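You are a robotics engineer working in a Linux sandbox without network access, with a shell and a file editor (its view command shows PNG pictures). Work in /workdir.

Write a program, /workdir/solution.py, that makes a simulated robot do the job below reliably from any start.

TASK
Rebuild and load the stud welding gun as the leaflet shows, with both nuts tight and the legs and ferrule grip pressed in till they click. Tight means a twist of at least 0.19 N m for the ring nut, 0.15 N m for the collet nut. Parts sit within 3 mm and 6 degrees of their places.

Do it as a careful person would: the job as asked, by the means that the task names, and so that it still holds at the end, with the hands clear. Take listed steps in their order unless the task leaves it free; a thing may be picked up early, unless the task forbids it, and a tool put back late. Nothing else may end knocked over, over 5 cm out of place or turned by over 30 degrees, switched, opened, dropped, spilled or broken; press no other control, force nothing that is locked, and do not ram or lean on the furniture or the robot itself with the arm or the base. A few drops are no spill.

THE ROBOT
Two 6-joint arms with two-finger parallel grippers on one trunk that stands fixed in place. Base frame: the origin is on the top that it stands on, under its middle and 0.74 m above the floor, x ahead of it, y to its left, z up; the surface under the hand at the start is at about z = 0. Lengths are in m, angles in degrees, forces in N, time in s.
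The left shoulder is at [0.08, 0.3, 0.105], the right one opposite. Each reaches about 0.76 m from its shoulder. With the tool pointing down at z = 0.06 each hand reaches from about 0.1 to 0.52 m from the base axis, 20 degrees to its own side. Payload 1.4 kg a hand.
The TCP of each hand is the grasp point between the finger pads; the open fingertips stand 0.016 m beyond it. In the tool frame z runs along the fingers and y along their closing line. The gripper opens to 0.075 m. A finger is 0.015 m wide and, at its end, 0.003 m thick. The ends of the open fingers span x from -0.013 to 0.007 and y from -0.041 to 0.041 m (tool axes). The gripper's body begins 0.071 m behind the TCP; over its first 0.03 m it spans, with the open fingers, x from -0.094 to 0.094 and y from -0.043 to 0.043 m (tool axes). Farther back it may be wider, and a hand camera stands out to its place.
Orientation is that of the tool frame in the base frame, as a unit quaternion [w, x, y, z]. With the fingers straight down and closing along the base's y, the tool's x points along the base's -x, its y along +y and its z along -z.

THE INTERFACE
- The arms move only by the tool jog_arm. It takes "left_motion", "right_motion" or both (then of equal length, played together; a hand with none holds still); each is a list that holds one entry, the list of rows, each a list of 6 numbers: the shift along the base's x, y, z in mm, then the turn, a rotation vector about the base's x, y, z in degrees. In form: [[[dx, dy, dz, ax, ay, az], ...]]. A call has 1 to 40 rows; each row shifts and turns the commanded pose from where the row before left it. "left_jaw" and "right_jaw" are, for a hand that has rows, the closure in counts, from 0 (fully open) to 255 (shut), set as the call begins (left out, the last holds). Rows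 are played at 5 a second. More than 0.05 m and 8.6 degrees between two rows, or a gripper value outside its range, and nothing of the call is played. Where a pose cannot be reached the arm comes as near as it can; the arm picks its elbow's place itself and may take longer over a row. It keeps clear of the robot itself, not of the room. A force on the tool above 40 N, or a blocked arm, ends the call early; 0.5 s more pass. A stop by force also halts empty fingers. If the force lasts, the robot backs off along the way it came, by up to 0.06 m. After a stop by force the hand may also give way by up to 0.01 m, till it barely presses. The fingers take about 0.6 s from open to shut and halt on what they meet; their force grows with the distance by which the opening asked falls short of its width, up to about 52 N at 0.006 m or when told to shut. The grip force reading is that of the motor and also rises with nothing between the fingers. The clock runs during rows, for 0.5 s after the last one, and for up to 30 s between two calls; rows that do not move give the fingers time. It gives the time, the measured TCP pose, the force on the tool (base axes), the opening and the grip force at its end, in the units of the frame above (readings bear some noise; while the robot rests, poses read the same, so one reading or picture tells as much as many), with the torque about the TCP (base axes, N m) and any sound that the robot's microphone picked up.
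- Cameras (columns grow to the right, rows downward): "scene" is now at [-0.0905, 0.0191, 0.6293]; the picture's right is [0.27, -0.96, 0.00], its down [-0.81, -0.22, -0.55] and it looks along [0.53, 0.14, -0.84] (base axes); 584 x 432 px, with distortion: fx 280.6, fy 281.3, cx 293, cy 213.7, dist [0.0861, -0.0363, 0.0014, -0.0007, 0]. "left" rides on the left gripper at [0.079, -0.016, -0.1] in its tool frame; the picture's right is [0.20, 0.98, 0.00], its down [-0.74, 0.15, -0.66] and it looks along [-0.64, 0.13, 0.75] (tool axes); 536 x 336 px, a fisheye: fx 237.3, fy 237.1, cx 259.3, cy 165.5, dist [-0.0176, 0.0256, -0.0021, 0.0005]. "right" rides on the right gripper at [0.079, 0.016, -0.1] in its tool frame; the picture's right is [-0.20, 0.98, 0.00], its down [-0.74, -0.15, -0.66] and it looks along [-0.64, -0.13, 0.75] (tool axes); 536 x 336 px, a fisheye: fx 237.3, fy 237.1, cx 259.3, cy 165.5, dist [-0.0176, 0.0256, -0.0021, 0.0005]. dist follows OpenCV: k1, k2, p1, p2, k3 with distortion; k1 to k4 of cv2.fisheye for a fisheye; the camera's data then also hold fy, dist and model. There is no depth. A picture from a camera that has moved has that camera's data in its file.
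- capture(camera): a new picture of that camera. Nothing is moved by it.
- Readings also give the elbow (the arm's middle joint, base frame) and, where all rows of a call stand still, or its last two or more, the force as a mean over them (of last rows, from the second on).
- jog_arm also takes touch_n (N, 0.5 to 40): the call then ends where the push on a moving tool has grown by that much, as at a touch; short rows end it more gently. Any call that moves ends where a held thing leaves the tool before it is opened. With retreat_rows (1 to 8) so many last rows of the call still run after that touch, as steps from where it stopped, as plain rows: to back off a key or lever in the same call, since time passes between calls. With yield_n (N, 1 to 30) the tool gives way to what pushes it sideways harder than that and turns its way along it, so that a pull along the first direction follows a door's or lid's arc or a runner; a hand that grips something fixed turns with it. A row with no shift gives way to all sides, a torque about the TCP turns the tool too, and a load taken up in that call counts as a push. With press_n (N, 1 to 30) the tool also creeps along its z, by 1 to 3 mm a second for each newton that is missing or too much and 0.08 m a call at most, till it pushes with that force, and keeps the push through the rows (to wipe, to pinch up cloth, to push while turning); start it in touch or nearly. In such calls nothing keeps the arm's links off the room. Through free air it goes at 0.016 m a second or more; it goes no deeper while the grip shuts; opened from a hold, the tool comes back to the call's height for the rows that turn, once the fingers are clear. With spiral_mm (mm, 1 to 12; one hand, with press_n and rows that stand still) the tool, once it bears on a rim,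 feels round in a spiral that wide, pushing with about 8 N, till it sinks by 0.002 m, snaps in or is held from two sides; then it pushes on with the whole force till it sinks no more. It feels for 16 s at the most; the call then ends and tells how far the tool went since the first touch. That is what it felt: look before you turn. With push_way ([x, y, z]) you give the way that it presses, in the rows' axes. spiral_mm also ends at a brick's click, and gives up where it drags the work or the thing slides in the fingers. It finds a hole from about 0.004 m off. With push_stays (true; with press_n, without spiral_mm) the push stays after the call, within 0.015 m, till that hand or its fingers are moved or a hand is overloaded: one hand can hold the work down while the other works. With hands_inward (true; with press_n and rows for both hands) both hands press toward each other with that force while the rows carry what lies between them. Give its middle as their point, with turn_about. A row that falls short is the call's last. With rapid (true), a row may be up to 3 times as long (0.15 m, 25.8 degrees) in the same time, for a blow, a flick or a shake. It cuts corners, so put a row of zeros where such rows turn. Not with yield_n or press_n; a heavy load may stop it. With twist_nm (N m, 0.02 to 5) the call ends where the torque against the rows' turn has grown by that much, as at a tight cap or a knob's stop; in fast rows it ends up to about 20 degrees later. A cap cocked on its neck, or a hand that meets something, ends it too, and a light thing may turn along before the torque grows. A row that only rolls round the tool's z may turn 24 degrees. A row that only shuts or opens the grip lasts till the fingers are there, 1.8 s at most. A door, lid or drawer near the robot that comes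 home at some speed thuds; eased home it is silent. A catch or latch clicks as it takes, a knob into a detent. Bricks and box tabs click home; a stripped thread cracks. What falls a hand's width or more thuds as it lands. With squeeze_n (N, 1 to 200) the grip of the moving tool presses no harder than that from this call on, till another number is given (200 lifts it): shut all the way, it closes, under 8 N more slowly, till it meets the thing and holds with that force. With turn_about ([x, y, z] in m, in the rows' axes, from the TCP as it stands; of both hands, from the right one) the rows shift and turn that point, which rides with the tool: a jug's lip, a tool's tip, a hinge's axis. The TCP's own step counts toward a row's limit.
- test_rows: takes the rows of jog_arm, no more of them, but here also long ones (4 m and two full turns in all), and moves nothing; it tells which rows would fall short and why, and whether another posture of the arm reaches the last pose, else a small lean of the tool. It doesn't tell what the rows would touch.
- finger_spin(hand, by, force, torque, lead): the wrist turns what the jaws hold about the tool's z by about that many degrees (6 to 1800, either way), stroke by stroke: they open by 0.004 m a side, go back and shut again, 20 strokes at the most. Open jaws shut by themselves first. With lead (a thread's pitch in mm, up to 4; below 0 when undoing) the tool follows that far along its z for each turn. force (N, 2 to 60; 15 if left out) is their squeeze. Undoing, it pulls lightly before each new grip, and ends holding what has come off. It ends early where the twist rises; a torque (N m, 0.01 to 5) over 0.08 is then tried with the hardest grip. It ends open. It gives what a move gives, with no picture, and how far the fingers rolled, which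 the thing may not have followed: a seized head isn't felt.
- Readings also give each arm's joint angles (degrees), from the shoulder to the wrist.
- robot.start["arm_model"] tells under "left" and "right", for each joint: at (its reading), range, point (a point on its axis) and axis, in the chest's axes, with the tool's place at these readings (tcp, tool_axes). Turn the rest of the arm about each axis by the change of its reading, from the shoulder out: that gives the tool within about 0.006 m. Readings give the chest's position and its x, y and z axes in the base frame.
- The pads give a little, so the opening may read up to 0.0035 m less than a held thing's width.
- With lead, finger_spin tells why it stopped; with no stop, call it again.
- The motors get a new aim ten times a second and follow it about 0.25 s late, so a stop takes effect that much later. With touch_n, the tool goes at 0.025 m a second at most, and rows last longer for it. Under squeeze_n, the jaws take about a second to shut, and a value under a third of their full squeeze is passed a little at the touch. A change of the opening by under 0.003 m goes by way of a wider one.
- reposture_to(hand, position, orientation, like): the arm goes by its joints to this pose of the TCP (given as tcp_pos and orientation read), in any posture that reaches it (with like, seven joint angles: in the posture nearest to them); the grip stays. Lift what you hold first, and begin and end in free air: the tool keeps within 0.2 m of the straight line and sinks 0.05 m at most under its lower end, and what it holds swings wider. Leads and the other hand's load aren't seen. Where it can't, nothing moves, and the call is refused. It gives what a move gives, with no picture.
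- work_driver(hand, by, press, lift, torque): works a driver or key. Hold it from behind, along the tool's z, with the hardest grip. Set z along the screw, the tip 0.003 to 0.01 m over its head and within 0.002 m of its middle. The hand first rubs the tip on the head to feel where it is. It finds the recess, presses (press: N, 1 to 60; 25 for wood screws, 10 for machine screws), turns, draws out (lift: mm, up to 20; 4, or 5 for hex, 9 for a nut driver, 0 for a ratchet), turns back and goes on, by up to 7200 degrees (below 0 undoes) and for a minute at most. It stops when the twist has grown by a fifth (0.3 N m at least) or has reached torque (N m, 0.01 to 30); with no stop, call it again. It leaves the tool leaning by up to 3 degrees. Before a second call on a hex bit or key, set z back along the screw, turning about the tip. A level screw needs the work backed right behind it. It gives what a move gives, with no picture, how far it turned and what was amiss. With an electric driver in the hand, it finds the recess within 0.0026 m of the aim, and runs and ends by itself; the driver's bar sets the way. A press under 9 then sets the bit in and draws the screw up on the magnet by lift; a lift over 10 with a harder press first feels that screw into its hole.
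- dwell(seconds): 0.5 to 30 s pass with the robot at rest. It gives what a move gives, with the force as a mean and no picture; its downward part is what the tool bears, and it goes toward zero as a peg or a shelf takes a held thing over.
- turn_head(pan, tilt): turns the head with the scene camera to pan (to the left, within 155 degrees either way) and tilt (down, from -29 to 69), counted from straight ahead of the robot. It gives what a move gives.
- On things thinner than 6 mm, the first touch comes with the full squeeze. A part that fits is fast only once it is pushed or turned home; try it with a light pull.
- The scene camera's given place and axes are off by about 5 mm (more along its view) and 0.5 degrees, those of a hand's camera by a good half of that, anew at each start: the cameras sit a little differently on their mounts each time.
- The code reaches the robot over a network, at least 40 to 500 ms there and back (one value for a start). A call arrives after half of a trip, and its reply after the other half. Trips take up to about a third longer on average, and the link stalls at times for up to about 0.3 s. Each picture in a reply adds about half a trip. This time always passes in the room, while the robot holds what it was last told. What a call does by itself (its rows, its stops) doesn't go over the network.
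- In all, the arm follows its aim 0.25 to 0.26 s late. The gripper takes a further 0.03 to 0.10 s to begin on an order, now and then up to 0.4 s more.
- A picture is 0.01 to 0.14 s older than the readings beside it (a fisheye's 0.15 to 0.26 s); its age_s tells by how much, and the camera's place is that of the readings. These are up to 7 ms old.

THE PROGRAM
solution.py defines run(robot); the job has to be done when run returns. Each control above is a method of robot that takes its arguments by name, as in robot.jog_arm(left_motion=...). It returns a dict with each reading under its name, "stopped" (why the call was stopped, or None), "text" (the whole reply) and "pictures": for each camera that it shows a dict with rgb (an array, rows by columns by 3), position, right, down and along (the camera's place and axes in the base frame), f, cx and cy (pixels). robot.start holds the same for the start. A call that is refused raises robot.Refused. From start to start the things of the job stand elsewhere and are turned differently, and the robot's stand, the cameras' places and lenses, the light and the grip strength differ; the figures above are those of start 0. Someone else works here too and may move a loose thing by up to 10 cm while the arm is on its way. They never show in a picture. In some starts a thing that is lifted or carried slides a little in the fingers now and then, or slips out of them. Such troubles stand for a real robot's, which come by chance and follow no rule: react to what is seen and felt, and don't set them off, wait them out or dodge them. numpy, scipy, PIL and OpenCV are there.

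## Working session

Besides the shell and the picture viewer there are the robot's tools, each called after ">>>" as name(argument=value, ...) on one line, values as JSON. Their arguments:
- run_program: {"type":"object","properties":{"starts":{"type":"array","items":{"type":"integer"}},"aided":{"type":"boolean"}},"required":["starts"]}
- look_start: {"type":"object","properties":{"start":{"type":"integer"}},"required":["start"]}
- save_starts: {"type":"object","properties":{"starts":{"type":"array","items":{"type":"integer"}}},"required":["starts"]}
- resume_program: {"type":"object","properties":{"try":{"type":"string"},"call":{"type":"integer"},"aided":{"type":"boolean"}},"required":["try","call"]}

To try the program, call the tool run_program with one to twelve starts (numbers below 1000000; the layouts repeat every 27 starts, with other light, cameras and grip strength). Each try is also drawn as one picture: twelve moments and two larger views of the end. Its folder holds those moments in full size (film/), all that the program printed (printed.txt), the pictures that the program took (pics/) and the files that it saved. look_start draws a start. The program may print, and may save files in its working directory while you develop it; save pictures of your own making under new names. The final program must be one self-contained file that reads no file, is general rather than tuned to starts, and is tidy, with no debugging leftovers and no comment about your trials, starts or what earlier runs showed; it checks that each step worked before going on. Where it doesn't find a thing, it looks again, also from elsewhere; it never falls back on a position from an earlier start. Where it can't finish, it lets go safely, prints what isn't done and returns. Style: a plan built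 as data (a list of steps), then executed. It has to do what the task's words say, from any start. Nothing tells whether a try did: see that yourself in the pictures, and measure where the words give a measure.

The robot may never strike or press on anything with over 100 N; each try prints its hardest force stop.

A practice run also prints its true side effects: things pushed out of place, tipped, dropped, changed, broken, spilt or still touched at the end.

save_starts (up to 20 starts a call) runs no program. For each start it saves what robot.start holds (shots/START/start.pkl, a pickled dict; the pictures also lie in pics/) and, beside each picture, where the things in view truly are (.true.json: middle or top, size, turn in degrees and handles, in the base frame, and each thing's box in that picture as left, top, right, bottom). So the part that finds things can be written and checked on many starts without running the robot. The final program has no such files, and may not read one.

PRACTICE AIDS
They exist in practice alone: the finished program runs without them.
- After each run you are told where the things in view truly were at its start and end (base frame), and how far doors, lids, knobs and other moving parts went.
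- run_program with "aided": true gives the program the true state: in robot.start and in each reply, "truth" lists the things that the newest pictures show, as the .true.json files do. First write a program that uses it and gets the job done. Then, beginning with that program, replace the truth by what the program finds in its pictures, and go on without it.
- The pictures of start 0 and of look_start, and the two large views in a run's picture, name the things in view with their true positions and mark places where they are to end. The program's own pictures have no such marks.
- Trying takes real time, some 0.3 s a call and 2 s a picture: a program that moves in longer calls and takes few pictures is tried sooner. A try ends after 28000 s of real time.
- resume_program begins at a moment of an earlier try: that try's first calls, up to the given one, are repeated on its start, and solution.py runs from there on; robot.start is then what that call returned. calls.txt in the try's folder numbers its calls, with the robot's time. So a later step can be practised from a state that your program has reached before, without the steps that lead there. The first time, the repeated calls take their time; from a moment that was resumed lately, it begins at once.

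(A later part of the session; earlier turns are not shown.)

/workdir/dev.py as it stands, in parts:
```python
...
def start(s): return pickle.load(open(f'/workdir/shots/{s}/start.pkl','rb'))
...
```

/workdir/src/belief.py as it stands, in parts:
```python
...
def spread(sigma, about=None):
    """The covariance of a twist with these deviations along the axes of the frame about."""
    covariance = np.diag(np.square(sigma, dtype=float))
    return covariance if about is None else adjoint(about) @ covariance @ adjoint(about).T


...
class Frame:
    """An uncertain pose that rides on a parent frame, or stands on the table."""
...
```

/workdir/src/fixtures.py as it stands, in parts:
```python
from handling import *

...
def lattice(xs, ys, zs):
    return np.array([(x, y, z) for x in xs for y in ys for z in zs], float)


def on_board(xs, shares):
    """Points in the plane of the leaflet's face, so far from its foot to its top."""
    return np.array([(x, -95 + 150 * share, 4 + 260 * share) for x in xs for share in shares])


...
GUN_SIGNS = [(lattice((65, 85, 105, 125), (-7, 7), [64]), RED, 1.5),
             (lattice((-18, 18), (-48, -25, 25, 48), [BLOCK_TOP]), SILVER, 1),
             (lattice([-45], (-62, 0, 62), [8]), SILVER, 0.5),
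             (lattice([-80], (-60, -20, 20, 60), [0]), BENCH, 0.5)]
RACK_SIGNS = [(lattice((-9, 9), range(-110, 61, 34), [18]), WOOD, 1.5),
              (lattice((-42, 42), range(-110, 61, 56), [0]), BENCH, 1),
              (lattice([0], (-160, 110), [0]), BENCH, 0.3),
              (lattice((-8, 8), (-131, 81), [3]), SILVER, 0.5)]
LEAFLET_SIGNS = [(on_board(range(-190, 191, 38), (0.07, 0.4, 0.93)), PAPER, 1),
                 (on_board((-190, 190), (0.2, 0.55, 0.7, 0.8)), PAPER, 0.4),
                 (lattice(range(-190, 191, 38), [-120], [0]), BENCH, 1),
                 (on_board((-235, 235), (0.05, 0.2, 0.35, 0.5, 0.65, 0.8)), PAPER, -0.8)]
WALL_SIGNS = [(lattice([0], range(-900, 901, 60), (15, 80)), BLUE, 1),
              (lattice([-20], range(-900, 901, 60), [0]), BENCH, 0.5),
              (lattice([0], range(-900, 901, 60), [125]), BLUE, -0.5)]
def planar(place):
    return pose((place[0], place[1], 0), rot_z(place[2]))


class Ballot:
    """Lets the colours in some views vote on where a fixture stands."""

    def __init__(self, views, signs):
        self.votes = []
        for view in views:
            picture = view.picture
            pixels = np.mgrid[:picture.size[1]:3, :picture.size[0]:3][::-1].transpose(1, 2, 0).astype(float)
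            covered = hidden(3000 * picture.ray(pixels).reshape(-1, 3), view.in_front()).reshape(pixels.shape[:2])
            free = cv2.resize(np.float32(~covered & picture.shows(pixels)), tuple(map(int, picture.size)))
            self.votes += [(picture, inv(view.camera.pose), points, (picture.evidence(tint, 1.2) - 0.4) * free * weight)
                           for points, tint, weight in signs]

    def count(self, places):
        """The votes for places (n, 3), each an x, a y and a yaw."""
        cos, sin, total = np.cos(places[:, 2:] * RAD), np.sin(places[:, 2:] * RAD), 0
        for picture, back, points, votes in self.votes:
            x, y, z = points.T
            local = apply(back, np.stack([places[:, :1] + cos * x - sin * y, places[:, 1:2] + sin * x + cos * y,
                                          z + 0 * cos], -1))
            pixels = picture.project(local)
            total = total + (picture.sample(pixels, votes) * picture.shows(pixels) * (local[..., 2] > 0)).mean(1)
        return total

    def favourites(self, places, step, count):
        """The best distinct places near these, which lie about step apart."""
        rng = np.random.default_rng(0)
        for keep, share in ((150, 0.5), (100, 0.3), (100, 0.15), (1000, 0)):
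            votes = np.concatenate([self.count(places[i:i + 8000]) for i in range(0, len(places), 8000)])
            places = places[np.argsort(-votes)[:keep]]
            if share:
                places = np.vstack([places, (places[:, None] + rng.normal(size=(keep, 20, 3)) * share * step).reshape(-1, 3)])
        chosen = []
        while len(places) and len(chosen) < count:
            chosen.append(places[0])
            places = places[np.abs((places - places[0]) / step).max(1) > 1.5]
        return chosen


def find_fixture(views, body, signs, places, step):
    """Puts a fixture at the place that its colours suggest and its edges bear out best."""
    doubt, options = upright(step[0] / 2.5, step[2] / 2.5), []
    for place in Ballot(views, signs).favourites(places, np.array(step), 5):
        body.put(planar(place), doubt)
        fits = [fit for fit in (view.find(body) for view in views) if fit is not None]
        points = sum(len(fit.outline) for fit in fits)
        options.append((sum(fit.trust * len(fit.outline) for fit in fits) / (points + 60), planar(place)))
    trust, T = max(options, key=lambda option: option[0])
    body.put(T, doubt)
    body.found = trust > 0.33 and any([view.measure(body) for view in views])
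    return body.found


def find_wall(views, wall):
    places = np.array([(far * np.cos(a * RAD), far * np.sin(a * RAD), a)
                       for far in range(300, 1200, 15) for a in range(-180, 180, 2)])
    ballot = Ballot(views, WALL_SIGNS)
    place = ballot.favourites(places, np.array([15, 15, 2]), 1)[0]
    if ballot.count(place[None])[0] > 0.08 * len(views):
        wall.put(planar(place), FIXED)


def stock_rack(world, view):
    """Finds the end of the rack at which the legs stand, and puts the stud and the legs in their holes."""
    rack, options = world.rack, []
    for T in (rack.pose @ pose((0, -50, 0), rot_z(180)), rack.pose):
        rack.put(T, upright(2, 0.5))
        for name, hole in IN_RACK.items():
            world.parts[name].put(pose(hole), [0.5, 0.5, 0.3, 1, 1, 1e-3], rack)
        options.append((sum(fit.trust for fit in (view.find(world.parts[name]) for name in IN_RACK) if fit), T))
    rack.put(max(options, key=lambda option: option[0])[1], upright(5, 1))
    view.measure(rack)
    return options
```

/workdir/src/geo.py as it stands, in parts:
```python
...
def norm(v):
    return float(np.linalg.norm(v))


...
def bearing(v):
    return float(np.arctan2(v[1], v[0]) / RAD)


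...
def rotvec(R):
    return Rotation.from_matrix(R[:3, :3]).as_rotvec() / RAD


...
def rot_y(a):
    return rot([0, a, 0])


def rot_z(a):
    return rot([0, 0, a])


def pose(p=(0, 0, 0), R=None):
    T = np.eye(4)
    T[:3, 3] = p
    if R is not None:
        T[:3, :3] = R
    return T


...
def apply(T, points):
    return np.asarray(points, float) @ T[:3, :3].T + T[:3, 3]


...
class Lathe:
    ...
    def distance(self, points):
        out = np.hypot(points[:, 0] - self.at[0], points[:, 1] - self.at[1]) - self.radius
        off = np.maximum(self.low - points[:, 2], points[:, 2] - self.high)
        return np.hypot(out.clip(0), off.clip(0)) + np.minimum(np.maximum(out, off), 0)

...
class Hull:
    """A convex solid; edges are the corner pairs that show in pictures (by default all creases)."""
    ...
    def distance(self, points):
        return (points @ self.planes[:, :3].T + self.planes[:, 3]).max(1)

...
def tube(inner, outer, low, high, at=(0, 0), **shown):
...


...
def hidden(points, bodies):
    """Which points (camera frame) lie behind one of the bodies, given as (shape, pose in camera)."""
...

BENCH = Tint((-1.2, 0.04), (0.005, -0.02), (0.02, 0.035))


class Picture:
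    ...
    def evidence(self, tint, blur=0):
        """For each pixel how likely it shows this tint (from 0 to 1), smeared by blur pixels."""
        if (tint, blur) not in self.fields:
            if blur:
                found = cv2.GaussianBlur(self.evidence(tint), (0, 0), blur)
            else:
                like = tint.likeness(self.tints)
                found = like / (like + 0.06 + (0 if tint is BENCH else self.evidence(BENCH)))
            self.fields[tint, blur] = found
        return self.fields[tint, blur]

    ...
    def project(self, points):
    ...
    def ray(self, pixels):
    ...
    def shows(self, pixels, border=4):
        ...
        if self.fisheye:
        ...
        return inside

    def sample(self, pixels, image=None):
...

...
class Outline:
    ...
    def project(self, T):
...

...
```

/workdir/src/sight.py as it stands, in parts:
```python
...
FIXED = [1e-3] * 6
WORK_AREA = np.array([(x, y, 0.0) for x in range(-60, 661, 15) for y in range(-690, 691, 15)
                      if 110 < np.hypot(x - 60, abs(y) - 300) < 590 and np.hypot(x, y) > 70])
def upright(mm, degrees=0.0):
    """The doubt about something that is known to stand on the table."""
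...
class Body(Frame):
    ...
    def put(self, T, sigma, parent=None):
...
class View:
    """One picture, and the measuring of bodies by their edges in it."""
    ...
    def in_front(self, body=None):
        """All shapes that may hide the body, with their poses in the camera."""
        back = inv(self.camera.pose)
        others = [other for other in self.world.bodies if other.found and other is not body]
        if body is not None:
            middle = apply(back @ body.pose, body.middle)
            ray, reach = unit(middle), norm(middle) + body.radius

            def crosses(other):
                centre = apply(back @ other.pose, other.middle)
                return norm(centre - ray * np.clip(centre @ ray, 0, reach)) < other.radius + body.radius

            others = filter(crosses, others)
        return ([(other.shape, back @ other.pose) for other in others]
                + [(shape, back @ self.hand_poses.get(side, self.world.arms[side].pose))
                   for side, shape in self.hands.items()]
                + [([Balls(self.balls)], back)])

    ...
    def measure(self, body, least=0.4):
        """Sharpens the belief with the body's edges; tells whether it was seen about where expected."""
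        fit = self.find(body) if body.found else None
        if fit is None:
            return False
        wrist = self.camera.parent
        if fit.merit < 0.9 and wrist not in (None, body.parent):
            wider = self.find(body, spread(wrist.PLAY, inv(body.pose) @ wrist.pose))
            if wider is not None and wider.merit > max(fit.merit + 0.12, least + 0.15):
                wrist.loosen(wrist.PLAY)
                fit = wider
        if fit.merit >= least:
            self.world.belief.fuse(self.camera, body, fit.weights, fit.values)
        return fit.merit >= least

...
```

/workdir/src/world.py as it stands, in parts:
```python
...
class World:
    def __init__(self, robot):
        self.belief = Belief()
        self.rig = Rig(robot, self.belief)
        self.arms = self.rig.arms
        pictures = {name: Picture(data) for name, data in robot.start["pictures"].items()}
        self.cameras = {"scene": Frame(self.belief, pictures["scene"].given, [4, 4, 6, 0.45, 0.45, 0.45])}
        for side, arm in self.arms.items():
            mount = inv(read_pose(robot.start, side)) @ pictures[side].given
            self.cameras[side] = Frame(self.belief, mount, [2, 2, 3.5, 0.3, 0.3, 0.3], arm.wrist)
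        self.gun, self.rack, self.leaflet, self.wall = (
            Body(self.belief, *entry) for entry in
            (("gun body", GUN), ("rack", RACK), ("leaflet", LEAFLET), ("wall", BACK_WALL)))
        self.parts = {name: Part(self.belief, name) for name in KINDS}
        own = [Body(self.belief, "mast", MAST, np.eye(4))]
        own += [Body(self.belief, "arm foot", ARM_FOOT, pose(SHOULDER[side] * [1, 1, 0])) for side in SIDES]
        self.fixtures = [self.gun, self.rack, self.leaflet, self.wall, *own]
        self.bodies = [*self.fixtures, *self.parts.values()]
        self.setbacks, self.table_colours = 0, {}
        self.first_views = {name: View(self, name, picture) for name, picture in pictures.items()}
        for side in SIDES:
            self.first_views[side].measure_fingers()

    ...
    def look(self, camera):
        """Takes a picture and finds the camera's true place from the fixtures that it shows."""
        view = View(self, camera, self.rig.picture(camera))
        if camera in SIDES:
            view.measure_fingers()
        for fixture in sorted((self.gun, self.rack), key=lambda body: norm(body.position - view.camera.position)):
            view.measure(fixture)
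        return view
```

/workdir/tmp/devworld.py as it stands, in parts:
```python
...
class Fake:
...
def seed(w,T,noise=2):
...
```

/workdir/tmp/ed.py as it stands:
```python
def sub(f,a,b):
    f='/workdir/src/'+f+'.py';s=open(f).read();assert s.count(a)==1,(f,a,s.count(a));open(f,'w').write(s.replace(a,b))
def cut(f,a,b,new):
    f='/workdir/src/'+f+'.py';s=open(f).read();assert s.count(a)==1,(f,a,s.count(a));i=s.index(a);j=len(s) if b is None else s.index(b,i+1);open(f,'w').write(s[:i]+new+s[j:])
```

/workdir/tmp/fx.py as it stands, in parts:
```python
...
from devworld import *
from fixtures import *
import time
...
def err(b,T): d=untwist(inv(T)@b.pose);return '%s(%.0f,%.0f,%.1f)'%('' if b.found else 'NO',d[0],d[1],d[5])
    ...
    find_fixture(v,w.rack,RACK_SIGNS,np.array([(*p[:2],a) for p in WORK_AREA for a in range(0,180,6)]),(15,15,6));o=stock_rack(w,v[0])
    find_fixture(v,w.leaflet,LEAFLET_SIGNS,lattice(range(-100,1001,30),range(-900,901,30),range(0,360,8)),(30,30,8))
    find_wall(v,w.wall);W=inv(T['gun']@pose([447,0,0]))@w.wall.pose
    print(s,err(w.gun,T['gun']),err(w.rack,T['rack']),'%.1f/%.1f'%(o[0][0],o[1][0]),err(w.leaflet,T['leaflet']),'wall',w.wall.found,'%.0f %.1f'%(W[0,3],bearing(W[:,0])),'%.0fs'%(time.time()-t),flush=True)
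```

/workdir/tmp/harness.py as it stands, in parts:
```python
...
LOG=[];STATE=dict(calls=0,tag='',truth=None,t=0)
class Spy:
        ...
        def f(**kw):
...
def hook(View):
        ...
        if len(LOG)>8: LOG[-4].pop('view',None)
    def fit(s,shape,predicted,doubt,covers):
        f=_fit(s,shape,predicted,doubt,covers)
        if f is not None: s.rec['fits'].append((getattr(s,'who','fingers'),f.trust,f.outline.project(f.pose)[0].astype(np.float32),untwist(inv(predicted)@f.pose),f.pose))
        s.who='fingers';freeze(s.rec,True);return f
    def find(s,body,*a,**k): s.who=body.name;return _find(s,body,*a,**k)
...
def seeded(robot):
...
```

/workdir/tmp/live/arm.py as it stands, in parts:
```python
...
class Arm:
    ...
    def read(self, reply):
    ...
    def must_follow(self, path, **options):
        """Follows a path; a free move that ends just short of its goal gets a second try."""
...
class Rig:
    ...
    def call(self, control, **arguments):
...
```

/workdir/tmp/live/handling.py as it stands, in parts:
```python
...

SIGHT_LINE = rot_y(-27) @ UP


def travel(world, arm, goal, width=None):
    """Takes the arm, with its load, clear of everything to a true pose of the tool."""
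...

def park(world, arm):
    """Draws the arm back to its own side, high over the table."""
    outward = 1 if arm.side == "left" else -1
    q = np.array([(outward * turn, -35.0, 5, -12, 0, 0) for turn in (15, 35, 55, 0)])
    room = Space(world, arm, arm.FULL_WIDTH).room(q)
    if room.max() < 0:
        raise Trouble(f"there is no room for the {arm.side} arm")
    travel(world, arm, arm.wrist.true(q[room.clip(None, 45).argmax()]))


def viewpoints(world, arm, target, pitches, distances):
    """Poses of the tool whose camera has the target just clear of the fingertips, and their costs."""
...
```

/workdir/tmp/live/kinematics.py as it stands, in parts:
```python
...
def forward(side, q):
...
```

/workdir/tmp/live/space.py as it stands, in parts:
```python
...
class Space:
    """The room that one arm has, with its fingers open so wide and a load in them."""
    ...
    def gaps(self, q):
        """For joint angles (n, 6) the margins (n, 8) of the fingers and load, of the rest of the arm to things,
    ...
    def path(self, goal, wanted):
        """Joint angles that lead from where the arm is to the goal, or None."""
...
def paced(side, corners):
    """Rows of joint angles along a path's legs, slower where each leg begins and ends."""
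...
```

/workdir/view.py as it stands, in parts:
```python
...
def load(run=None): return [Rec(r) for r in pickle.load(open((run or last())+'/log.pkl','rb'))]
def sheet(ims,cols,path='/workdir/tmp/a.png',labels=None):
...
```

View /workdir/tmp/a.png

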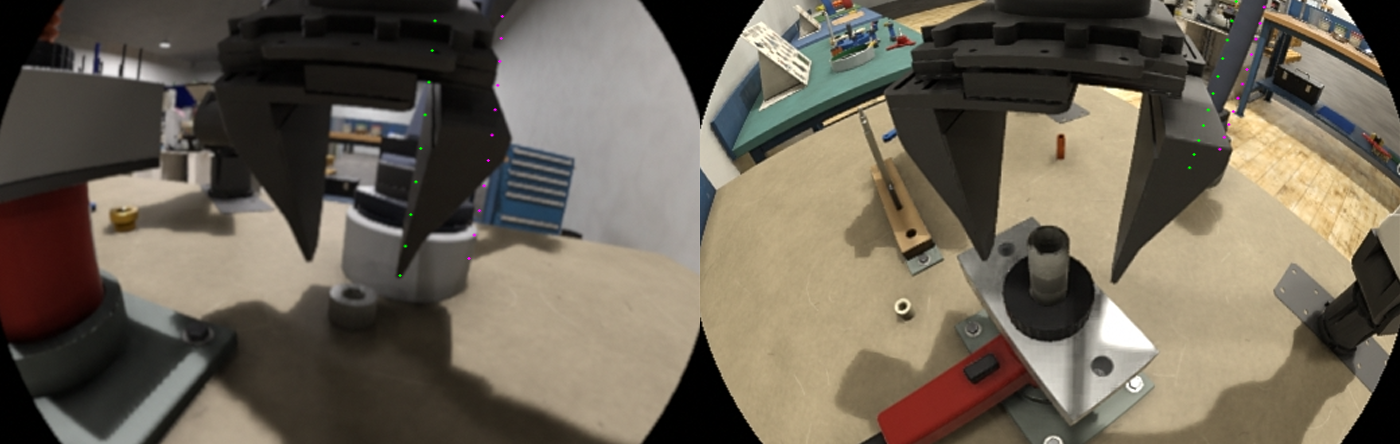

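```bash
cd /workdir && cat > tmp/t.py <<'E'
from ed import *
cut('things','MAST = ','ARM_FOOT','''MAST = [tube(0, 49, 0, 52), tube(0, 38, 52, 100),
        Hull([(x + dx, y, z) for x, z in ((0, 100), (-170, 560)) for dx in (-24, 24) for y in (-24, 24)])]
''')
E
./py tmp/t.py; ./py tmp/fx.py;  cat > tmp/t2.py <<'E'
from dev import *
from devworld import *
ims=[]
for s in (0,21,9):
    w=World(Fake(start(s)));v=w.first_views['scene'];p=v.picture
    pix=np.mgrid[:432,:584][::-1].transpose(1,2,0).astype(float);m=hidden(3000*p.ray(pix).reshape(-1,3),v.in_front()).reshape(432,584)
    im=p.rgb.copy();im[m]=im[m]*.6+[0,100,0];ims.append(im)
sheet(ims,3)
E
./py tmp/t2.py
```

```text
0 (-3,2,-0.4) (-3,2,-0.2) 0.9/2.4 NO(433,169,-3.7) wall True -4 1.1 3s
1 (3,-1,0.4) (4,-1,0.3) 0.8/2.1 (-0,1,-0.1) wall True 4 0.3 4s
2 (4,7,-0.1) (4,8,-0.4) 0.9/2.0 NO(105,50,105.8) wall True 6 0.0 4s
3 (-1,2,0.3) (1,3,0.3) 2.2/0.9 (0,-5,0.8) wall True -1 -0.2 3s
4 (-4,-0,0.4) (-4,-0,-0.0) 2.1/1.0 (1,-5,-0.1) wall True -5 -0.3 3s
5 (4,-7,-0.4) (2,-7,-0.3) 2.6/1.3 (9,4,-0.5) wall True 7 -0.6 3s
6 (-11,-10,-0.6) (-13,-12,-0.2) 1.1/2.5 (14,-9,-0.5) wall True -17 -0.2 3s
7 (4,-1,0.1) (4,-2,0.2) 2.4/1.0 NO(208,-167,104.9) wall True 3 0.2 3s
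8 (-2,-4,-0.4) (-3,-4,-0.8) 1.0/2.2 (6,-2,-0.5) wall True -3 -0.1 3s
9 (-3,-5,-0.5) (-5,-6,-0.5) 0.8/2.4 NO(342,318,-3.1) wall True -6 -0.2 3s
10 (-1,-2,-0.0) (-1,-3,-0.0) 2.2/0.8 NO(113,-43,93.5) wall True -4 0.0 3s
11 (2,2,0.8) (6,1,1.2) 0.9/2.5 NO(415,213,0.8) wall True 4 2.4 3s
12 (10,-2,0.0) (11,-3,0.2) 0.8/2.5 NO(389,265,7.4) wall True 15 0.3 3s
13 (6,0,-0.4) (5,1,-0.7) 1.1/2.4 NO(418,274,9.5) wall True 6 -0.6 3s
14 (-3,-0,-0.1) (-3,-1,-0.4) 1.0/2.3 NO(477,161,-17.5) wall True -4 0.0 3s
15 (11,-5,-0.1) (11,-7,-0.3) 0.8/2.4 NO(478,136,-13.0) wall True 16 -1.0 3s
16 (7,-2,-0.3) (7,-51,-179.6) 0.1/0.0 (2,7,0.3) wall True -25 6.7 3s
17 (-1,12,0.4) (-0,13,0.5) 0.9/2.0 (-14,-4,0.3) wall True -4 0.5 3s
18 (-5,5,0.7) (-2,5,0.8) 2.5/1.2 (-9,-9,0.5) wall True -5 1.0 3s
19 (3,7,-0.1) (2,6,0.1) 0.9/2.4 NO(141,-23,123.1) wall True -4 2.0 3s
20 (7,-8,-0.4) (5,-9,-1.6) 0.9/2.4 (8,10,-0.8) wall True 9 -0.7 3s
21 (1,3,-0.0) (2,3,-0.2) 1.1/2.6 NO(-145,71,-74.9) wall True 0 0.4 3s
22 (-7,1,0.2) (-6,1,-0.2) 0.9/2.4 NO(328,-279,112.5) wall True -10 0.6 3s
23 (0,2,0.3) (1,1,0.0) 1.0/2.5 NO(111,-35,89.8) wall True -1 0.9 3s
24 (5,-6,-0.2) (5,-8,-0.2) 1.0/2.5 NO(407,268,6.5) wall True 5 0.6 3s
25 (-5,2,-0.1) (-4,2,0.1) 0.9/2.2 NO(115,19,91.2) wall True -10 0.6 3s
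26 (-3,3,0.3) (-2,4,-0.3) 1.0/2.1 (-3,-7,-0.1) wall True -6 -0.0 3s
27 (5,-2,0.1) (6,-2,0.2) 1.1/2.5 NO(432,181,-3.0) wall True 5 1.7 3s
28 (-2,6,0.8) (1,8,0.8) 0.8/1.9 (-10,-5,0.3) wall True -9 0.9 4s
29 (4,3,0.1) (5,3,0.4) 1.0/2.2 NO(94,-12,88.0) wall True 9 -0.7 4s
30 (1,1,-0.4) (-0,1,-0.4) 2.3/1.1 (2,2,0.0) wall True -1 -0.8 3s
31 (4,-6,-0.1) (2,-5,-0.5) 2.2/1.2 (9,5,-0.6) wall True 6 -0.2 3s
32 (1,3,-0.1) (0,3,0.1) 2.6/1.1 (-3,1,-0.5) wall True -6 -1.4 4s
33 (3,-6,-0.4) (3,-8,-0.2) 1.1/2.3 (6,4,-0.1) wall True 0 0.1 3s
34 (1,-2,-0.3) (0,-4,-0.4) 1.1/2.4 NO(160,-80,110.8) wall True -1 0.2 3s
35 (-2,-1,-0.0) (-2,-1,0.8) 1.1/2.1 (2,-3,-0.4) wall True -3 0.1 4s
36 (10,0,-0.1) (10,-1,-0.1) 2.5/0.9 NO(336,332,3.7) wall True 13 -0.2 3s
37 (11,6,-0.2) (11,6,-0.1) 1.0/2.4 NO(99,-26,94.1) wall True 17 0.4 3s
38 (1,4,0.3) (2,4,0.5) 0.9/2.4 (-5,-2,-0.2) wall True 2 2.2 4s
39 (-3,-0,0.2) (-2,-1,0.2) 0.9/2.5 NO(440,265,11.6) wall True -2 0.2 4s
```

View /workdir/tmp/a.png

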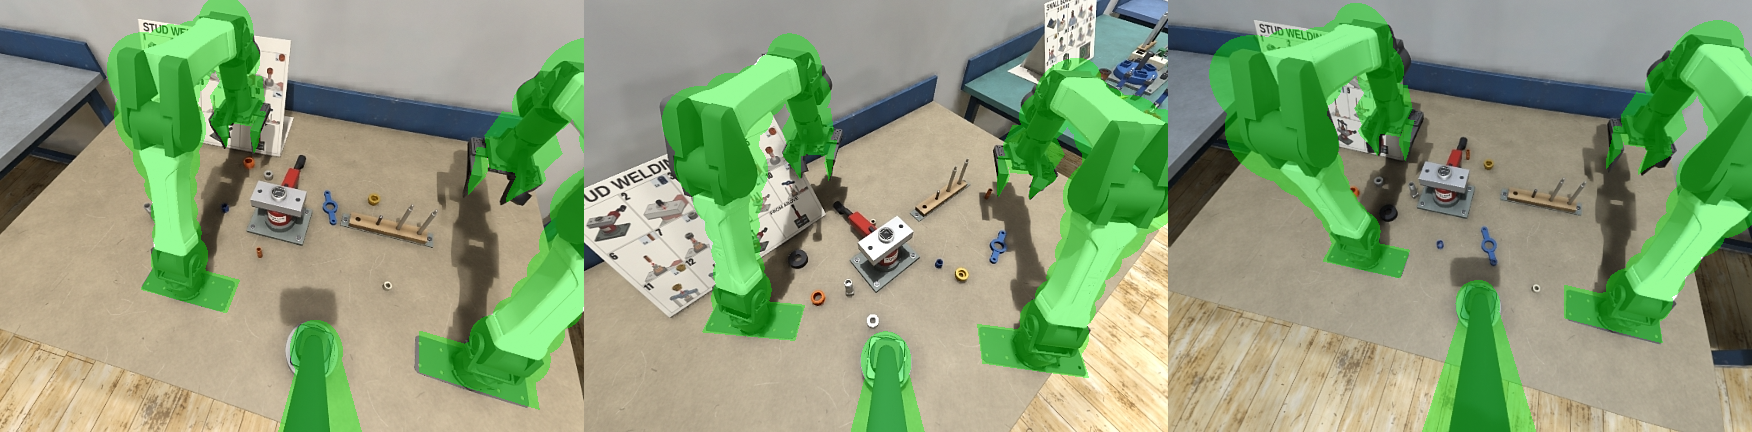

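```bash
cd /workdir && cat > tmp/t.py <<'E'
from ed import *
sub('things','''for x, z in ((0, 100), (-170, 560)) for dx in (-24, 24) for y in (-24, 24)])]''','''for x, z in ((0, 100), (-170, 480)) for dx in (-22, 22) for y in (-22, 22)])]''')
sub('fixtures','''view.in_front()).reshape''','''view.in_front(view.world.wall)).reshape''')
sub('sight','''        if body is not None:
            middle''','''        if body not in (None, self.world.wall):
            middle''')
E
./py tmp/t.py; python3 - <<'E'
s=open('/workdir/tmp/fx.py').read()
s=s.replace("    find_fixture(v,w.leaflet,LEAFLET_SIGNS,lattice(range(-100,1001,30),range(-900,901,30),range(0,360,8)),(30,30,8))\n    find_wall(v,w.wall);","    find_wall(v,w.wall);P=lattice(range(-100,1001,30),range(-900,901,30),range(0,360,8));P=P[w.wall.distance(P*[1,1,0])>80];find_fixture(v,w.leaflet,LEAFLET_SIGNS,P,(30,30,8));")
s=s.replace("print(s,err(w.gun,T['gun']),err(w.rack,T['rack']),'%.1f/%.1f'%(o[0][0],o[1][0]),err(w.leaflet,T['leaflet']),'wall',w.wall.found,'%.0f %.1f'%(W[0,3],bearing(W[:,0])),'%.0fs'%(time.time()-t),flush=True)","print(s,err(w.leaflet,T['leaflet']),end='; ')")
open('/workdir/tmp/fx.py','w').write(s)
E
./py tmp/fx.py; cat > tmp/t2.py <<'E'
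from dev import *
from devworld import *
Ls=pickle.load(open('/workdir/tmp/layouts.pkl','rb'))
for tuck in ([-35,-5,-12],[-40,-15,-5],[-45,0,-5]):
  o=[]
  for s in range(27):
    w=World(Fake(start(s)));seed(w,Ls[s],0)
    for arm in w.arms.values():
        goal=np.array([arm.joints[0],*tuck,0,0]);q=np.linspace(arm.joints,goal,25);g=Space(w,arm,75).gaps(q)[:,:2].min(1);o.append((g.min().round(),g[0].round(),s,arm.side[0]))
  print(tuck,forward('left',goal)[:3,3].round(),Space(w,arm,75).gaps(goal[None]).round(),sorted(o)[:7])
E
./py tmp/t2.py | sed 's/np.float64//g'
```

```text
0 NO(220,-237,96.9); 1 (-0,1,-0.1); 2 NO(107,46,106.1); 3 (0,-5,0.8); 4 (1,-5,-0.1); 5 (9,4,-0.5); 6 (14,-9,-0.5); 7 NO(214,-169,104.6); 8 (6,-2,-0.5); 9 NO(121,7,100.3); 10 NO(113,-41,93.5); 11 NO(101,-38,84.8); 12 NO(897,69,-85.9); 13 NO(521,109,8.1); 14 NO(108,-19,78.4); 15 NO(114,-77,87.6); 16 (2,7,0.3); 17 (-15,-4,0.3); 18 (-9,-8,0.5); 19 NO(219,-174,109.0); 20 (8,10,-0.8); 21 NO(-133,6,-70.0); 22 NO(122,-74,89.4); 23 NO(111,-35,89.8); 24 (7,4,0.1); 25 NO(117,19,90.9); 26 (-3,-7,-0.1); 27 NO(227,-225,98.9); 28 (-10,-5,0.2); 29 NO(93,-10,87.6); 30 (1,2,0.0); 31 (9,5,-0.6); 32 (-1,3,-0.6); 33 (6,4,-0.2); 34 NO(160,-79,111.0); 35 (1,-3,-0.4); 36 NO(118,8,101.9); 37 NO(98,-23,93.4); 38 (-4,-2,-0.3); 39 NO(341,-220,121.3); [-35, -5, -12] [240. 301. 342.] [[221. 107. 322. 277. 100. 450.  80. 322.]] [((1.0), (1.0), 4, 'l'), ((2.0), (2.0), 3, 'l'), ((2.0), (2.0), 21, 'l'), ((4.0), (4.0), 5, 'l'), ((4.0), (4.0), 25, 'l'), ((6.0), (6.0), 17, 'r'), ((7.0), (7.0), 1, 'r')]
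[-40, -15, -5] [188. 301. 384.] [[210. 104. 345. 300.  84. 457.  24. 345.]] [((1.0), (1.0), 4, 'l'), ((2.0), (2.0), 3, 'l'), ((2.0), (2.0), 21, 'l'), ((4.0), (4.0), 5, 'l'), ((4.0), (4.0), 25, 'l'), ((6.0), (6.0), 17, 'r'), ((7.0), (7.0), 1, 'r')]
[-45, 0, -5] [180. 301. 319.] [[209. 100. 303. 258.  75. 452.  24. 303.]] [((1.0), (1.0), 4, 'l'), ((2.0), (2.0), 3, 'l'), ((2.0), (2.0), 21, 'l'), ((4.0), (4.0), 5, 'l'), ((4.0), (4.0), 25, 'l'), ((6.0), (6.0), 17, 'r'), ((6.0), (7.0), 1, 'r')]
```

```bash
cd /workdir && cat > tmp/t.py <<'E'
from ed import *
cut('fixtures','LEAFLET_SIGNS','WALL_SIGNS','''LEAFLET_SIGNS = [(on_board(range(-190, 191, 38), (0.07, 0.4, 0.93)), PAPER, 0.6),
                 (on_board(range(-180, 181, 40), (0.15, 0.35, 0.55, 0.75, 0.9)), PRINT, 1),
                 (lattice(range(-190, 191, 38), [-120], [0]), BENCH, 0.7),
                 (on_board((-235, 235), (0.05, 0.15, 0.3)), PAPER, -0.3),
                 (on_board((-245, 245), (0.1, 0.3, 0.5, 0.7, 0.9)), PRINT, -0.3),
                 (on_board(range(-180, 181, 40), [1.13]), PRINT, -0.3)]
''')
sub('geo','''                found = cv2.GaussianBlur(self.evidence(tint), (0, 0), blur)
''','''                found = cv2.GaussianBlur(self.evidence(tint), (0, 0), blur)
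            elif tint is PRINT:
                light = np.ascontiguousarray(self.tints[..., 0])
                strokes = cv2.morphologyEx(light, cv2.MORPH_BLACKHAT, np.ones((7, 7))) * (1 - self.evidence(BENCH))
                found = np.minimum(cv2.GaussianBlur((strokes - 0.04).clip(0, 0.3), (0, 0), 3) * 25, 1)
''')
sub('geo','''(0.02, 0.035))
''','''(0.02, 0.035))
PRINT = "fine dark strokes"
''')
E
./py tmp/t.py; ./py tmp/fx.py
```

```text
0 NO(115,-66,82.7); 1 NO(99,-55,75.6); 2 NO(94,77,103.5); 3 (0,-5,0.8); 4 (5,-4,-0.3); 5 (8,3,-0.4); 6 (15,-8,-0.6); 7 (61,4,-0.4); 8 (6,-3,-0.5); 9 NO(123,35,92.9); 10 NO(117,-21,93.2); 11 NO(104,-29,82.1); 12 (-320,-525,98.3); 13 NO(108,-30,88.3); 14 NO(92,-18,62.9); 15 NO(122,22,77.4); 16 (4,9,0.1); 17 NO(77,-78,78.9); 18 NO(83,-35,71.4); 19 (-3,3,-0.7); 20 NO(110,-19,89.8); 21 NO(-147,78,-75.2); 22 NO(103,-43,81.2); 23 NO(119,-26,86.4); 24 NO(108,-1,80.4); 25 NO(106,13,93.6); 26 NO(93,-36,78.8); 27 NO(120,-66,85.6); 28 NO(45,-58,32.9); 29 NO(93,-6,91.7); 30 (2,2,0.0); 31 (13,5,-0.7); 32 (-2,2,-0.5); 33 (7,6,-0.3); 34 (6,4,-0.8); 35 (2,-3,-0.5); 36 NO(122,33,94.1); 37 NO(101,-5,93.8); 38 NO(98,-33,81.0); 39 NO(119,-50,90.5); 
```

```bash
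cd /workdir && cat > tmp/t.py <<'E'
from ed import *
cut('fixtures','            self.votes += ','    def favourites','''            self.voters.append((picture, inv(view.camera.pose),
                                [(points, (picture.evidence(tint, 1.2) - 0.4) * free * weight)
                                 for points, tint, weight in signs]))

    def count(self, places):
        """The votes for places (n, 3), each an x, a y and a yaw; what looks larger counts for more."""
        cos, sin, total = np.cos(places[:, 2:] * RAD), np.sin(places[:, 2:] * RAD), 0
        for picture, back, signs in self.voters:
            size = None
            for points, votes in signs:
                x, y, z = points.T
                local = apply(back, np.stack([places[:, :1] + cos * x - sin * y, places[:, 1:2] + sin * x + cos * y,
                                              z + 0 * cos], -1))
                pixels = picture.project(local)
                if size is None:
                    off = pixels - pixels.mean(1, keepdims=True)
                    size = np.linalg.det(np.swapaxes(off, 1, 2) @ off).clip(0) ** 0.2
                total += size * (picture.sample(pixels, votes) * picture.shows(pixels) * (local[..., 2] > 0)).mean(1)
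        return total

''')
sub('fixtures','self.votes = []','self.voters = []')
cut('fixtures','    ballot = Ballot(views, WALL_SIGNS)','def stock_rack','''    wall.put(planar(Ballot(views, WALL_SIGNS).favourites(places, np.array([15, 15, 2]), 1)[0]), FIXED)


''')
E
./py tmp/t.py; sed -i "s/print(s,err(w.leaflet,T\['leaflet'\]),end='; ')/print(s,err(w.leaflet,T['leaflet']),*[err(b,T[k]) for b,k in ((w.gun,'gun'),(w.rack,'rack')) if norm(b.position-T[k][:3,3])>20],*(['W',W[0,3].round()] if abs(W[0,3])>20 else []),end='; ')/" tmp/fx.py; ./py tmp/fx.py
```

```text
0 NO(-416,-430,93.1); 1 (-2,2,-0.1); 2 NO(91,-43,88.0); 3 (1,-5,0.8); 4 (5,-4,-0.3); 5 (7,3,-0.4); 6 (14,-9,-0.5) W -1095.0; 7 (87,5,-0.5) W -1247.0; 8 (4,-4,-0.4) W -1161.0; 9 NO(953,-282,-99.7); 10 NO(123,-52,90.0); 11 NO(101,-46,79.3); 12 (-316,-551,98.3); 13 NO(-302,-478,107.3); 14 (3,-4,-0.8) W -1090.0; 15 NO(-464,-326,76.1); 16 (2,7,0.3) (6,-51,-179.7) W -756.0; 17 NO(46,-68,41.0); 18 (-6,-8,0.3); 19 (-3,2,-0.7); 20 (7,10,-0.8); 21 (-4,0,0.6) W -39.0; 22 (-369,-467,93.1); 23 (-396,-416,91.3); 24 NO(108,-1,80.9) W -1222.0; 25 (-387,-368,90.6); 26 NO(96,-39,78.2) W -1020.0; 27 NO(-435,-422,85.0); 28 (-11,-6,0.4) W -1186.0; 29 NO(97,-9,86.7); 30 (1,2,0.1); 31 (12,5,-0.6); 32 (83,-1,-0.0); 33 (9,3,-0.3) W -1208.0; 34 (6,3,-0.8) W -1086.0; 35 (2,-4,-0.4) W -1239.0; 36 (52,8,0.3); 37 NO(108,-27,91.1); 38 (-5,-3,-0.2); 39 NO(-270,-526,100.9); 
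```

```bash
cd /workdir && cat > tmp/t.py <<'E'
from ed import *
cut('fixtures','            self.voters.append(','    def favourites','''            self.votes += [(picture, inv(view.camera.pose), points, (picture.evidence(tint, 1.2) - 0.4) * free * weight)
                           for points, tint, weight in signs]

    def count(self, places):
        """The votes for places (n, 3), each an x, a y and a yaw."""
        cos, sin, total = np.cos(places[:, 2:] * RAD), np.sin(places[:, 2:] * RAD), 0
        for picture, back, points, votes in self.votes:
            x, y, z = points.T
            local = apply(back, np.stack([places[:, :1] + cos * x - sin * y, places[:, 1:2] + sin * x + cos * y,
                                          z + 0 * cos], -1))
            pixels = picture.project(local)
            total += (picture.sample(pixels, votes) * picture.shows(pixels) * (local[..., 2] > 0)).mean(1)
        return total

''')
sub('fixtures','self.voters = []','self.votes = []')
cut('fixtures','def find_wall',None,'''def stock_rack(world, view):
    """Finds the end of the rack at which the legs stand, and puts the stud and the legs in their holes."""
    rack, options = world.rack, []
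    for T in (rack.pose @ pose((0, -50, 0), rot_z(180)), rack.pose):
        rack.put(T, upright(2, 0.5))
        for name, hole in IN_RACK.items():
            world.parts[name].put(pose(hole), [0.5, 0.5, 0.3, 1, 1, 1e-3], rack)
        options.append((sum(fit.trust for fit in (view.find(world.parts[name]) for name in IN_RACK) if fit), T))
    rack.put(max(options, key=lambda option: option[0])[1], upright(5, 1))
    if abs(options[0][0] - options[1][0]) < 0.5 or not view.measure(rack):
        for body in (rack, *(world.parts[name] for name in IN_RACK)):
            body.found = False


def find_fixtures(world, view):
    """Looks in a view of the scene camera for the fixtures that are still missing; tells whether all are known."""
    def anywhere(yaws):
        return np.array([(x, y, yaw) for x, y, _ in WORK_AREA for yaw in yaws])

    if not world.gun.found:
        find_fixture(view, world.gun, GUN_SIGNS, anywhere(range(0, 360, 10)), (15, 15, 10))
    if not world.rack.found and find_fixture(view, world.rack, RACK_SIGNS, anywhere(range(0, 180, 6)), (15, 15, 6)):
        stock_rack(world, view)
    if not world.wall.found:
        places = np.array([(far * np.cos(a * RAD), far * np.sin(a * RAD), a)
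                           for far in range(300, 1200, 15) for a in range(-120, 120, 2)])
        world.wall.put(planar(Ballot(view, WALL_SIGNS).favourites(places, (15, 15, 2), 1)[0]), FIXED)
    if not world.leaflet.found:
        places = lattice(range(-100, 1001, 30), range(-900, 901, 30), range(0, 360, 8))
        find_fixture(view, world.leaflet, LEAFLET_SIGNS, places[world.wall.distance(places * [1, 1, 0]) > 80], (30, 30, 8))
    return all(fixture.found for fixture in world.fixtures)
''')
cut('fixtures','def find_fixture(views','def stock_rack','''def find_fixture(view, body, signs, places, step):
    """Puts a fixture at the place that its colours suggest and its edges bear out best."""
    doubt, options = upright(step[0] / 2.5, step[2] / 2.5), []
    for place in Ballot(view, signs).favourites(places, step, 8):
        body.put(planar(place), doubt)
        fit = view.find(body)
        options.append((fit.trust * len(fit.outline) / (len(fit.outline) + 60) if fit else 0, planar(place)))
    trust, T = max(options, key=lambda option: option[0])
    body.put(T, doubt)
    body.found = trust > 0.38 and view.measure(body)
    return body.found


''')
cut('fixtures','class Ballot','    def count','''class Ballot:
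    """Lets the colours in a view vote on where a fixture stands."""

    def __init__(self, view, signs):
        self.picture, self.back = view.picture, inv(view.camera.pose)
        width, height = map(int, self.picture.size)
        pixels = np.mgrid[1:height:3, 1:width:3][::-1].transpose(1, 2, 0).astype(float)
        covered = hidden(3000 * self.picture.ray(pixels).reshape(-1, 3), view.in_front(view.world.wall))
        free = cv2.resize(np.float32(~covered).reshape(pixels.shape[:2]), (width, height))
        self.votes = [(points, (self.picture.evidence(tint, 1.2) - 0.4) * free * weight) for points, tint, weight in signs]

''')
sub('fixtures','''        for picture, back, points, votes in self.votes:
            x, y, z = points.T
            local = apply(back, np.stack([places[:, :1] + cos * x - sin * y, places[:, 1:2] + sin * x + cos * y,
                                          z + 0 * cos], -1))
            pixels = picture.project(local)
            total += (picture.sample(pixels, votes) * picture.shows(pixels) * (local[..., 2] > 0)).mean(1)
''','''        for points, votes in self.votes:
            x, y, z = points.T
            local = apply(self.back, np.stack([places[:, :1] + cos * x - sin * y, places[:, 1:2] + sin * x + cos * y,
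                                               z + 0 * cos], -1))
            pixels = self.picture.project(local)
            total += (self.picture.sample(pixels, votes) * self.picture.shows(pixels) * (local[..., 2] > 0)).mean(1)
''')
sub('world','''        self.cameras = {"scene": Frame(self.belief, pictures["scene"].given, [4, 4, 6, 0.45, 0.45, 0.45])}
''','''        self.head = Frame(self.belief, pictures["scene"].given, FIXED)
        self.cameras = {"scene": Frame(self.belief, np.eye(4), [4, 4, 6, 0.45, 0.45, 0.45], self.head)}
''')
sub('world','''        view = View(self, camera, self.rig.picture(camera))
''','''        picture = self.rig.picture(camera)
        if camera == "scene" and norm(rotvec(inv(self.head.pose) @ picture.given)) > 1:
            self.head.put(picture.given, [1, 1, 1, 0.3, 0.3, 0.3])
        view = View(self, camera, picture)
''')
sub('sight','''        if fit.merit < 0.9 and wrist not in (None, body.parent):''','''        if fit.merit < 0.9 and self.name in SIDES and wrist is not body.parent:''')
sub('handling','''    q = np.array([(outward * turn, -35.0, 5, -12, 0, 0) for turn in (15, 35, 55, 0)])
''','''    q = np.array([(outward * (turn + more), *TUCKED) for more in (0, 20, 40, -15)])
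''')
sub('handling','def park(world, arm):','def park(world, arm, turn=15):')
sub('handling','''SIGHT_LINE = rot_y(-27) @ UP
''','''SIGHT_LINE = rot_y(-27) @ UP
TUCKED = (-35.0, -5, -12, 0, 0)
''')
E
./py tmp/t.py
cat > src/search.py <<'E'
from fixtures import *

# ---------------------------------------------------------------- finding the loose parts


def patches(view, tint):
    """The patches of a tint (their pixels) that lie on the work area and belong to no known thing."""
    picture, camera = view.picture, view.camera.pose
    pixels = np.argwhere(picture.evidence(tint) > 0.5)[:, ::-1]
    pixels = pixels[picture.shows(pixels)]
    rays = picture.ray(pixels) @ camera[:3, :3].T
    points = camera[:3, 3] + rays * (camera[2, 3] - 3) / np.maximum(-rays[:, 2:], 1e-3)
    near = np.hypot(points[:, 0] - 60, np.abs(points[:, 1]) - 300) < 680
    pixels = pixels[near][view.shows(points[near])[1]]
    mask = np.zeros(picture.rgb.shape[:2], np.uint8)
    mask[pixels[:, 1], pixels[:, 0]] = 1
    labels = cv2.connectedComponents(cv2.dilate(mask, np.ones((2, 2))))[1][pixels[:, 1], pixels[:, 0]]
    return [pixels[labels == label] for label in np.flatnonzero(np.bincount(labels) > 3)]


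@dataclass
class Sighting:
    worth: float
    part: Part
    pose: np.ndarray
    info: tuple


def sightings(view, part, patch):
    """The ways in which the part may be what this patch shows."""
    picture, camera = view.picture, view.camera.pose
    ray = camera[:3, :3] @ picture.ray(patch.mean(0))
    far = (camera[2, 3] - part.middle[2]) / max(-ray[2], 1e-3)
    middle, scale = camera[:3, 3] + far * ray, far / picture.f[0]
    extent = (np.ptp(patch, axis=0) + 1).max() * scale
    if not 0.25 * part.radius < extent < 3 * part.radius + 4 * scale:
        return
    part.put(pose(middle * [1, 1, 0]), FIXED)
    part.found, covers = False, view.in_front(part)
    for yaw in np.arange(0, part.kind.period or 1, 30):
        doubt = spread(upright(3 + 1.5 * scale + part.radius / 8, 10 * bool(part.kind.period)))
        fit = view.fit(part.shape, inv(camera) @ pose(middle * [1, 1, 0], rot_z(yaw)), doubt, covers, part.kind.tint)
        if fit is not None:
            shifts = np.array([(0, 0), (1.5, 0), (-1.5, 0), (0, 1.5), (0, -1.5)])
            rays = picture.ray(patch[::1 + len(patch) // 200, None] + shifts).reshape(-1, 3)
            explained = hidden(3000 * rays, [(part.shape, fit.pose)]).reshape(-1, 5).any(1).mean()
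            yield Sighting(explained * (fit.trust + fit.contrast), part, camera @ fit.pose,
                           (fit.trust, fit.contrast, explained, len(fit.outline), len(patch), scale))


def spot(view, parts):
    """Looks in a view for these parts; each patch goes to the part that explains it best."""
    found = []
    for tint in {part.kind.tint for part in parts}:
        for patch in patches(view, tint):
            found += [s for part in parts if part.kind.tint is tint for s in sightings(view, part, patch)]
    return found
E
cat > solution.py <<'E'
import sys
sys.path[:0]=['/workdir/tmp']
from harness import *
@guarded
def run(robot):
    w=seeded(robot);S=[]
    def snap(*cams):
        for c in cams:
            w.look(c);S.append((c,pickle.dumps((w.belief,w.cameras,w.bodies,{k:(a.wrist,a.joints,a.width) for k,a in w.arms.items()})),LOG[-1]['jpg'],LOG[-1]['data']))
    for arm in w.arms.values(): arm.must_follow(paced(arm.side,[arm.joints,np.array([arm.joints[0],*TUCKED])]))
    snap('scene')
    for arm in w.arms.values(): park(w,arm,50)
    snap('scene')
    for pan in (30,-30):
        w.rig.call('turn_head',pan=pan,tilt=55);snap('scene')
    for arm in w.arms.values():
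        sg=1 if arm.side=='left' else -1
        for t in (w.gun.position+50*UP,np.array([400,sg*350,10.]),np.array([180,sg*150,10.])):
            tools,costs=viewpoints(w,arm,t,(-5,10,25),(260,330,400))
            if len(costs):
                try: travel(w,arm,tools[costs.argmin()]);snap(arm.side)
                except Trouble as e: print(e)
        park(w,arm)
    pickle.dump(S,open('snaps.pkl','wb'))
E
sed -i 's/def fit(s,shape,predicted,doubt,covers):/def fit(s,shape,predicted,doubt,covers,tint=None):/; s/f=_fit(s,shape,predicted,doubt,covers)/f=_fit(s,shape,predicted,doubt,covers,tint)/' tmp/harness.py; ./py -c "import plan"
```

```text
(no output)
```

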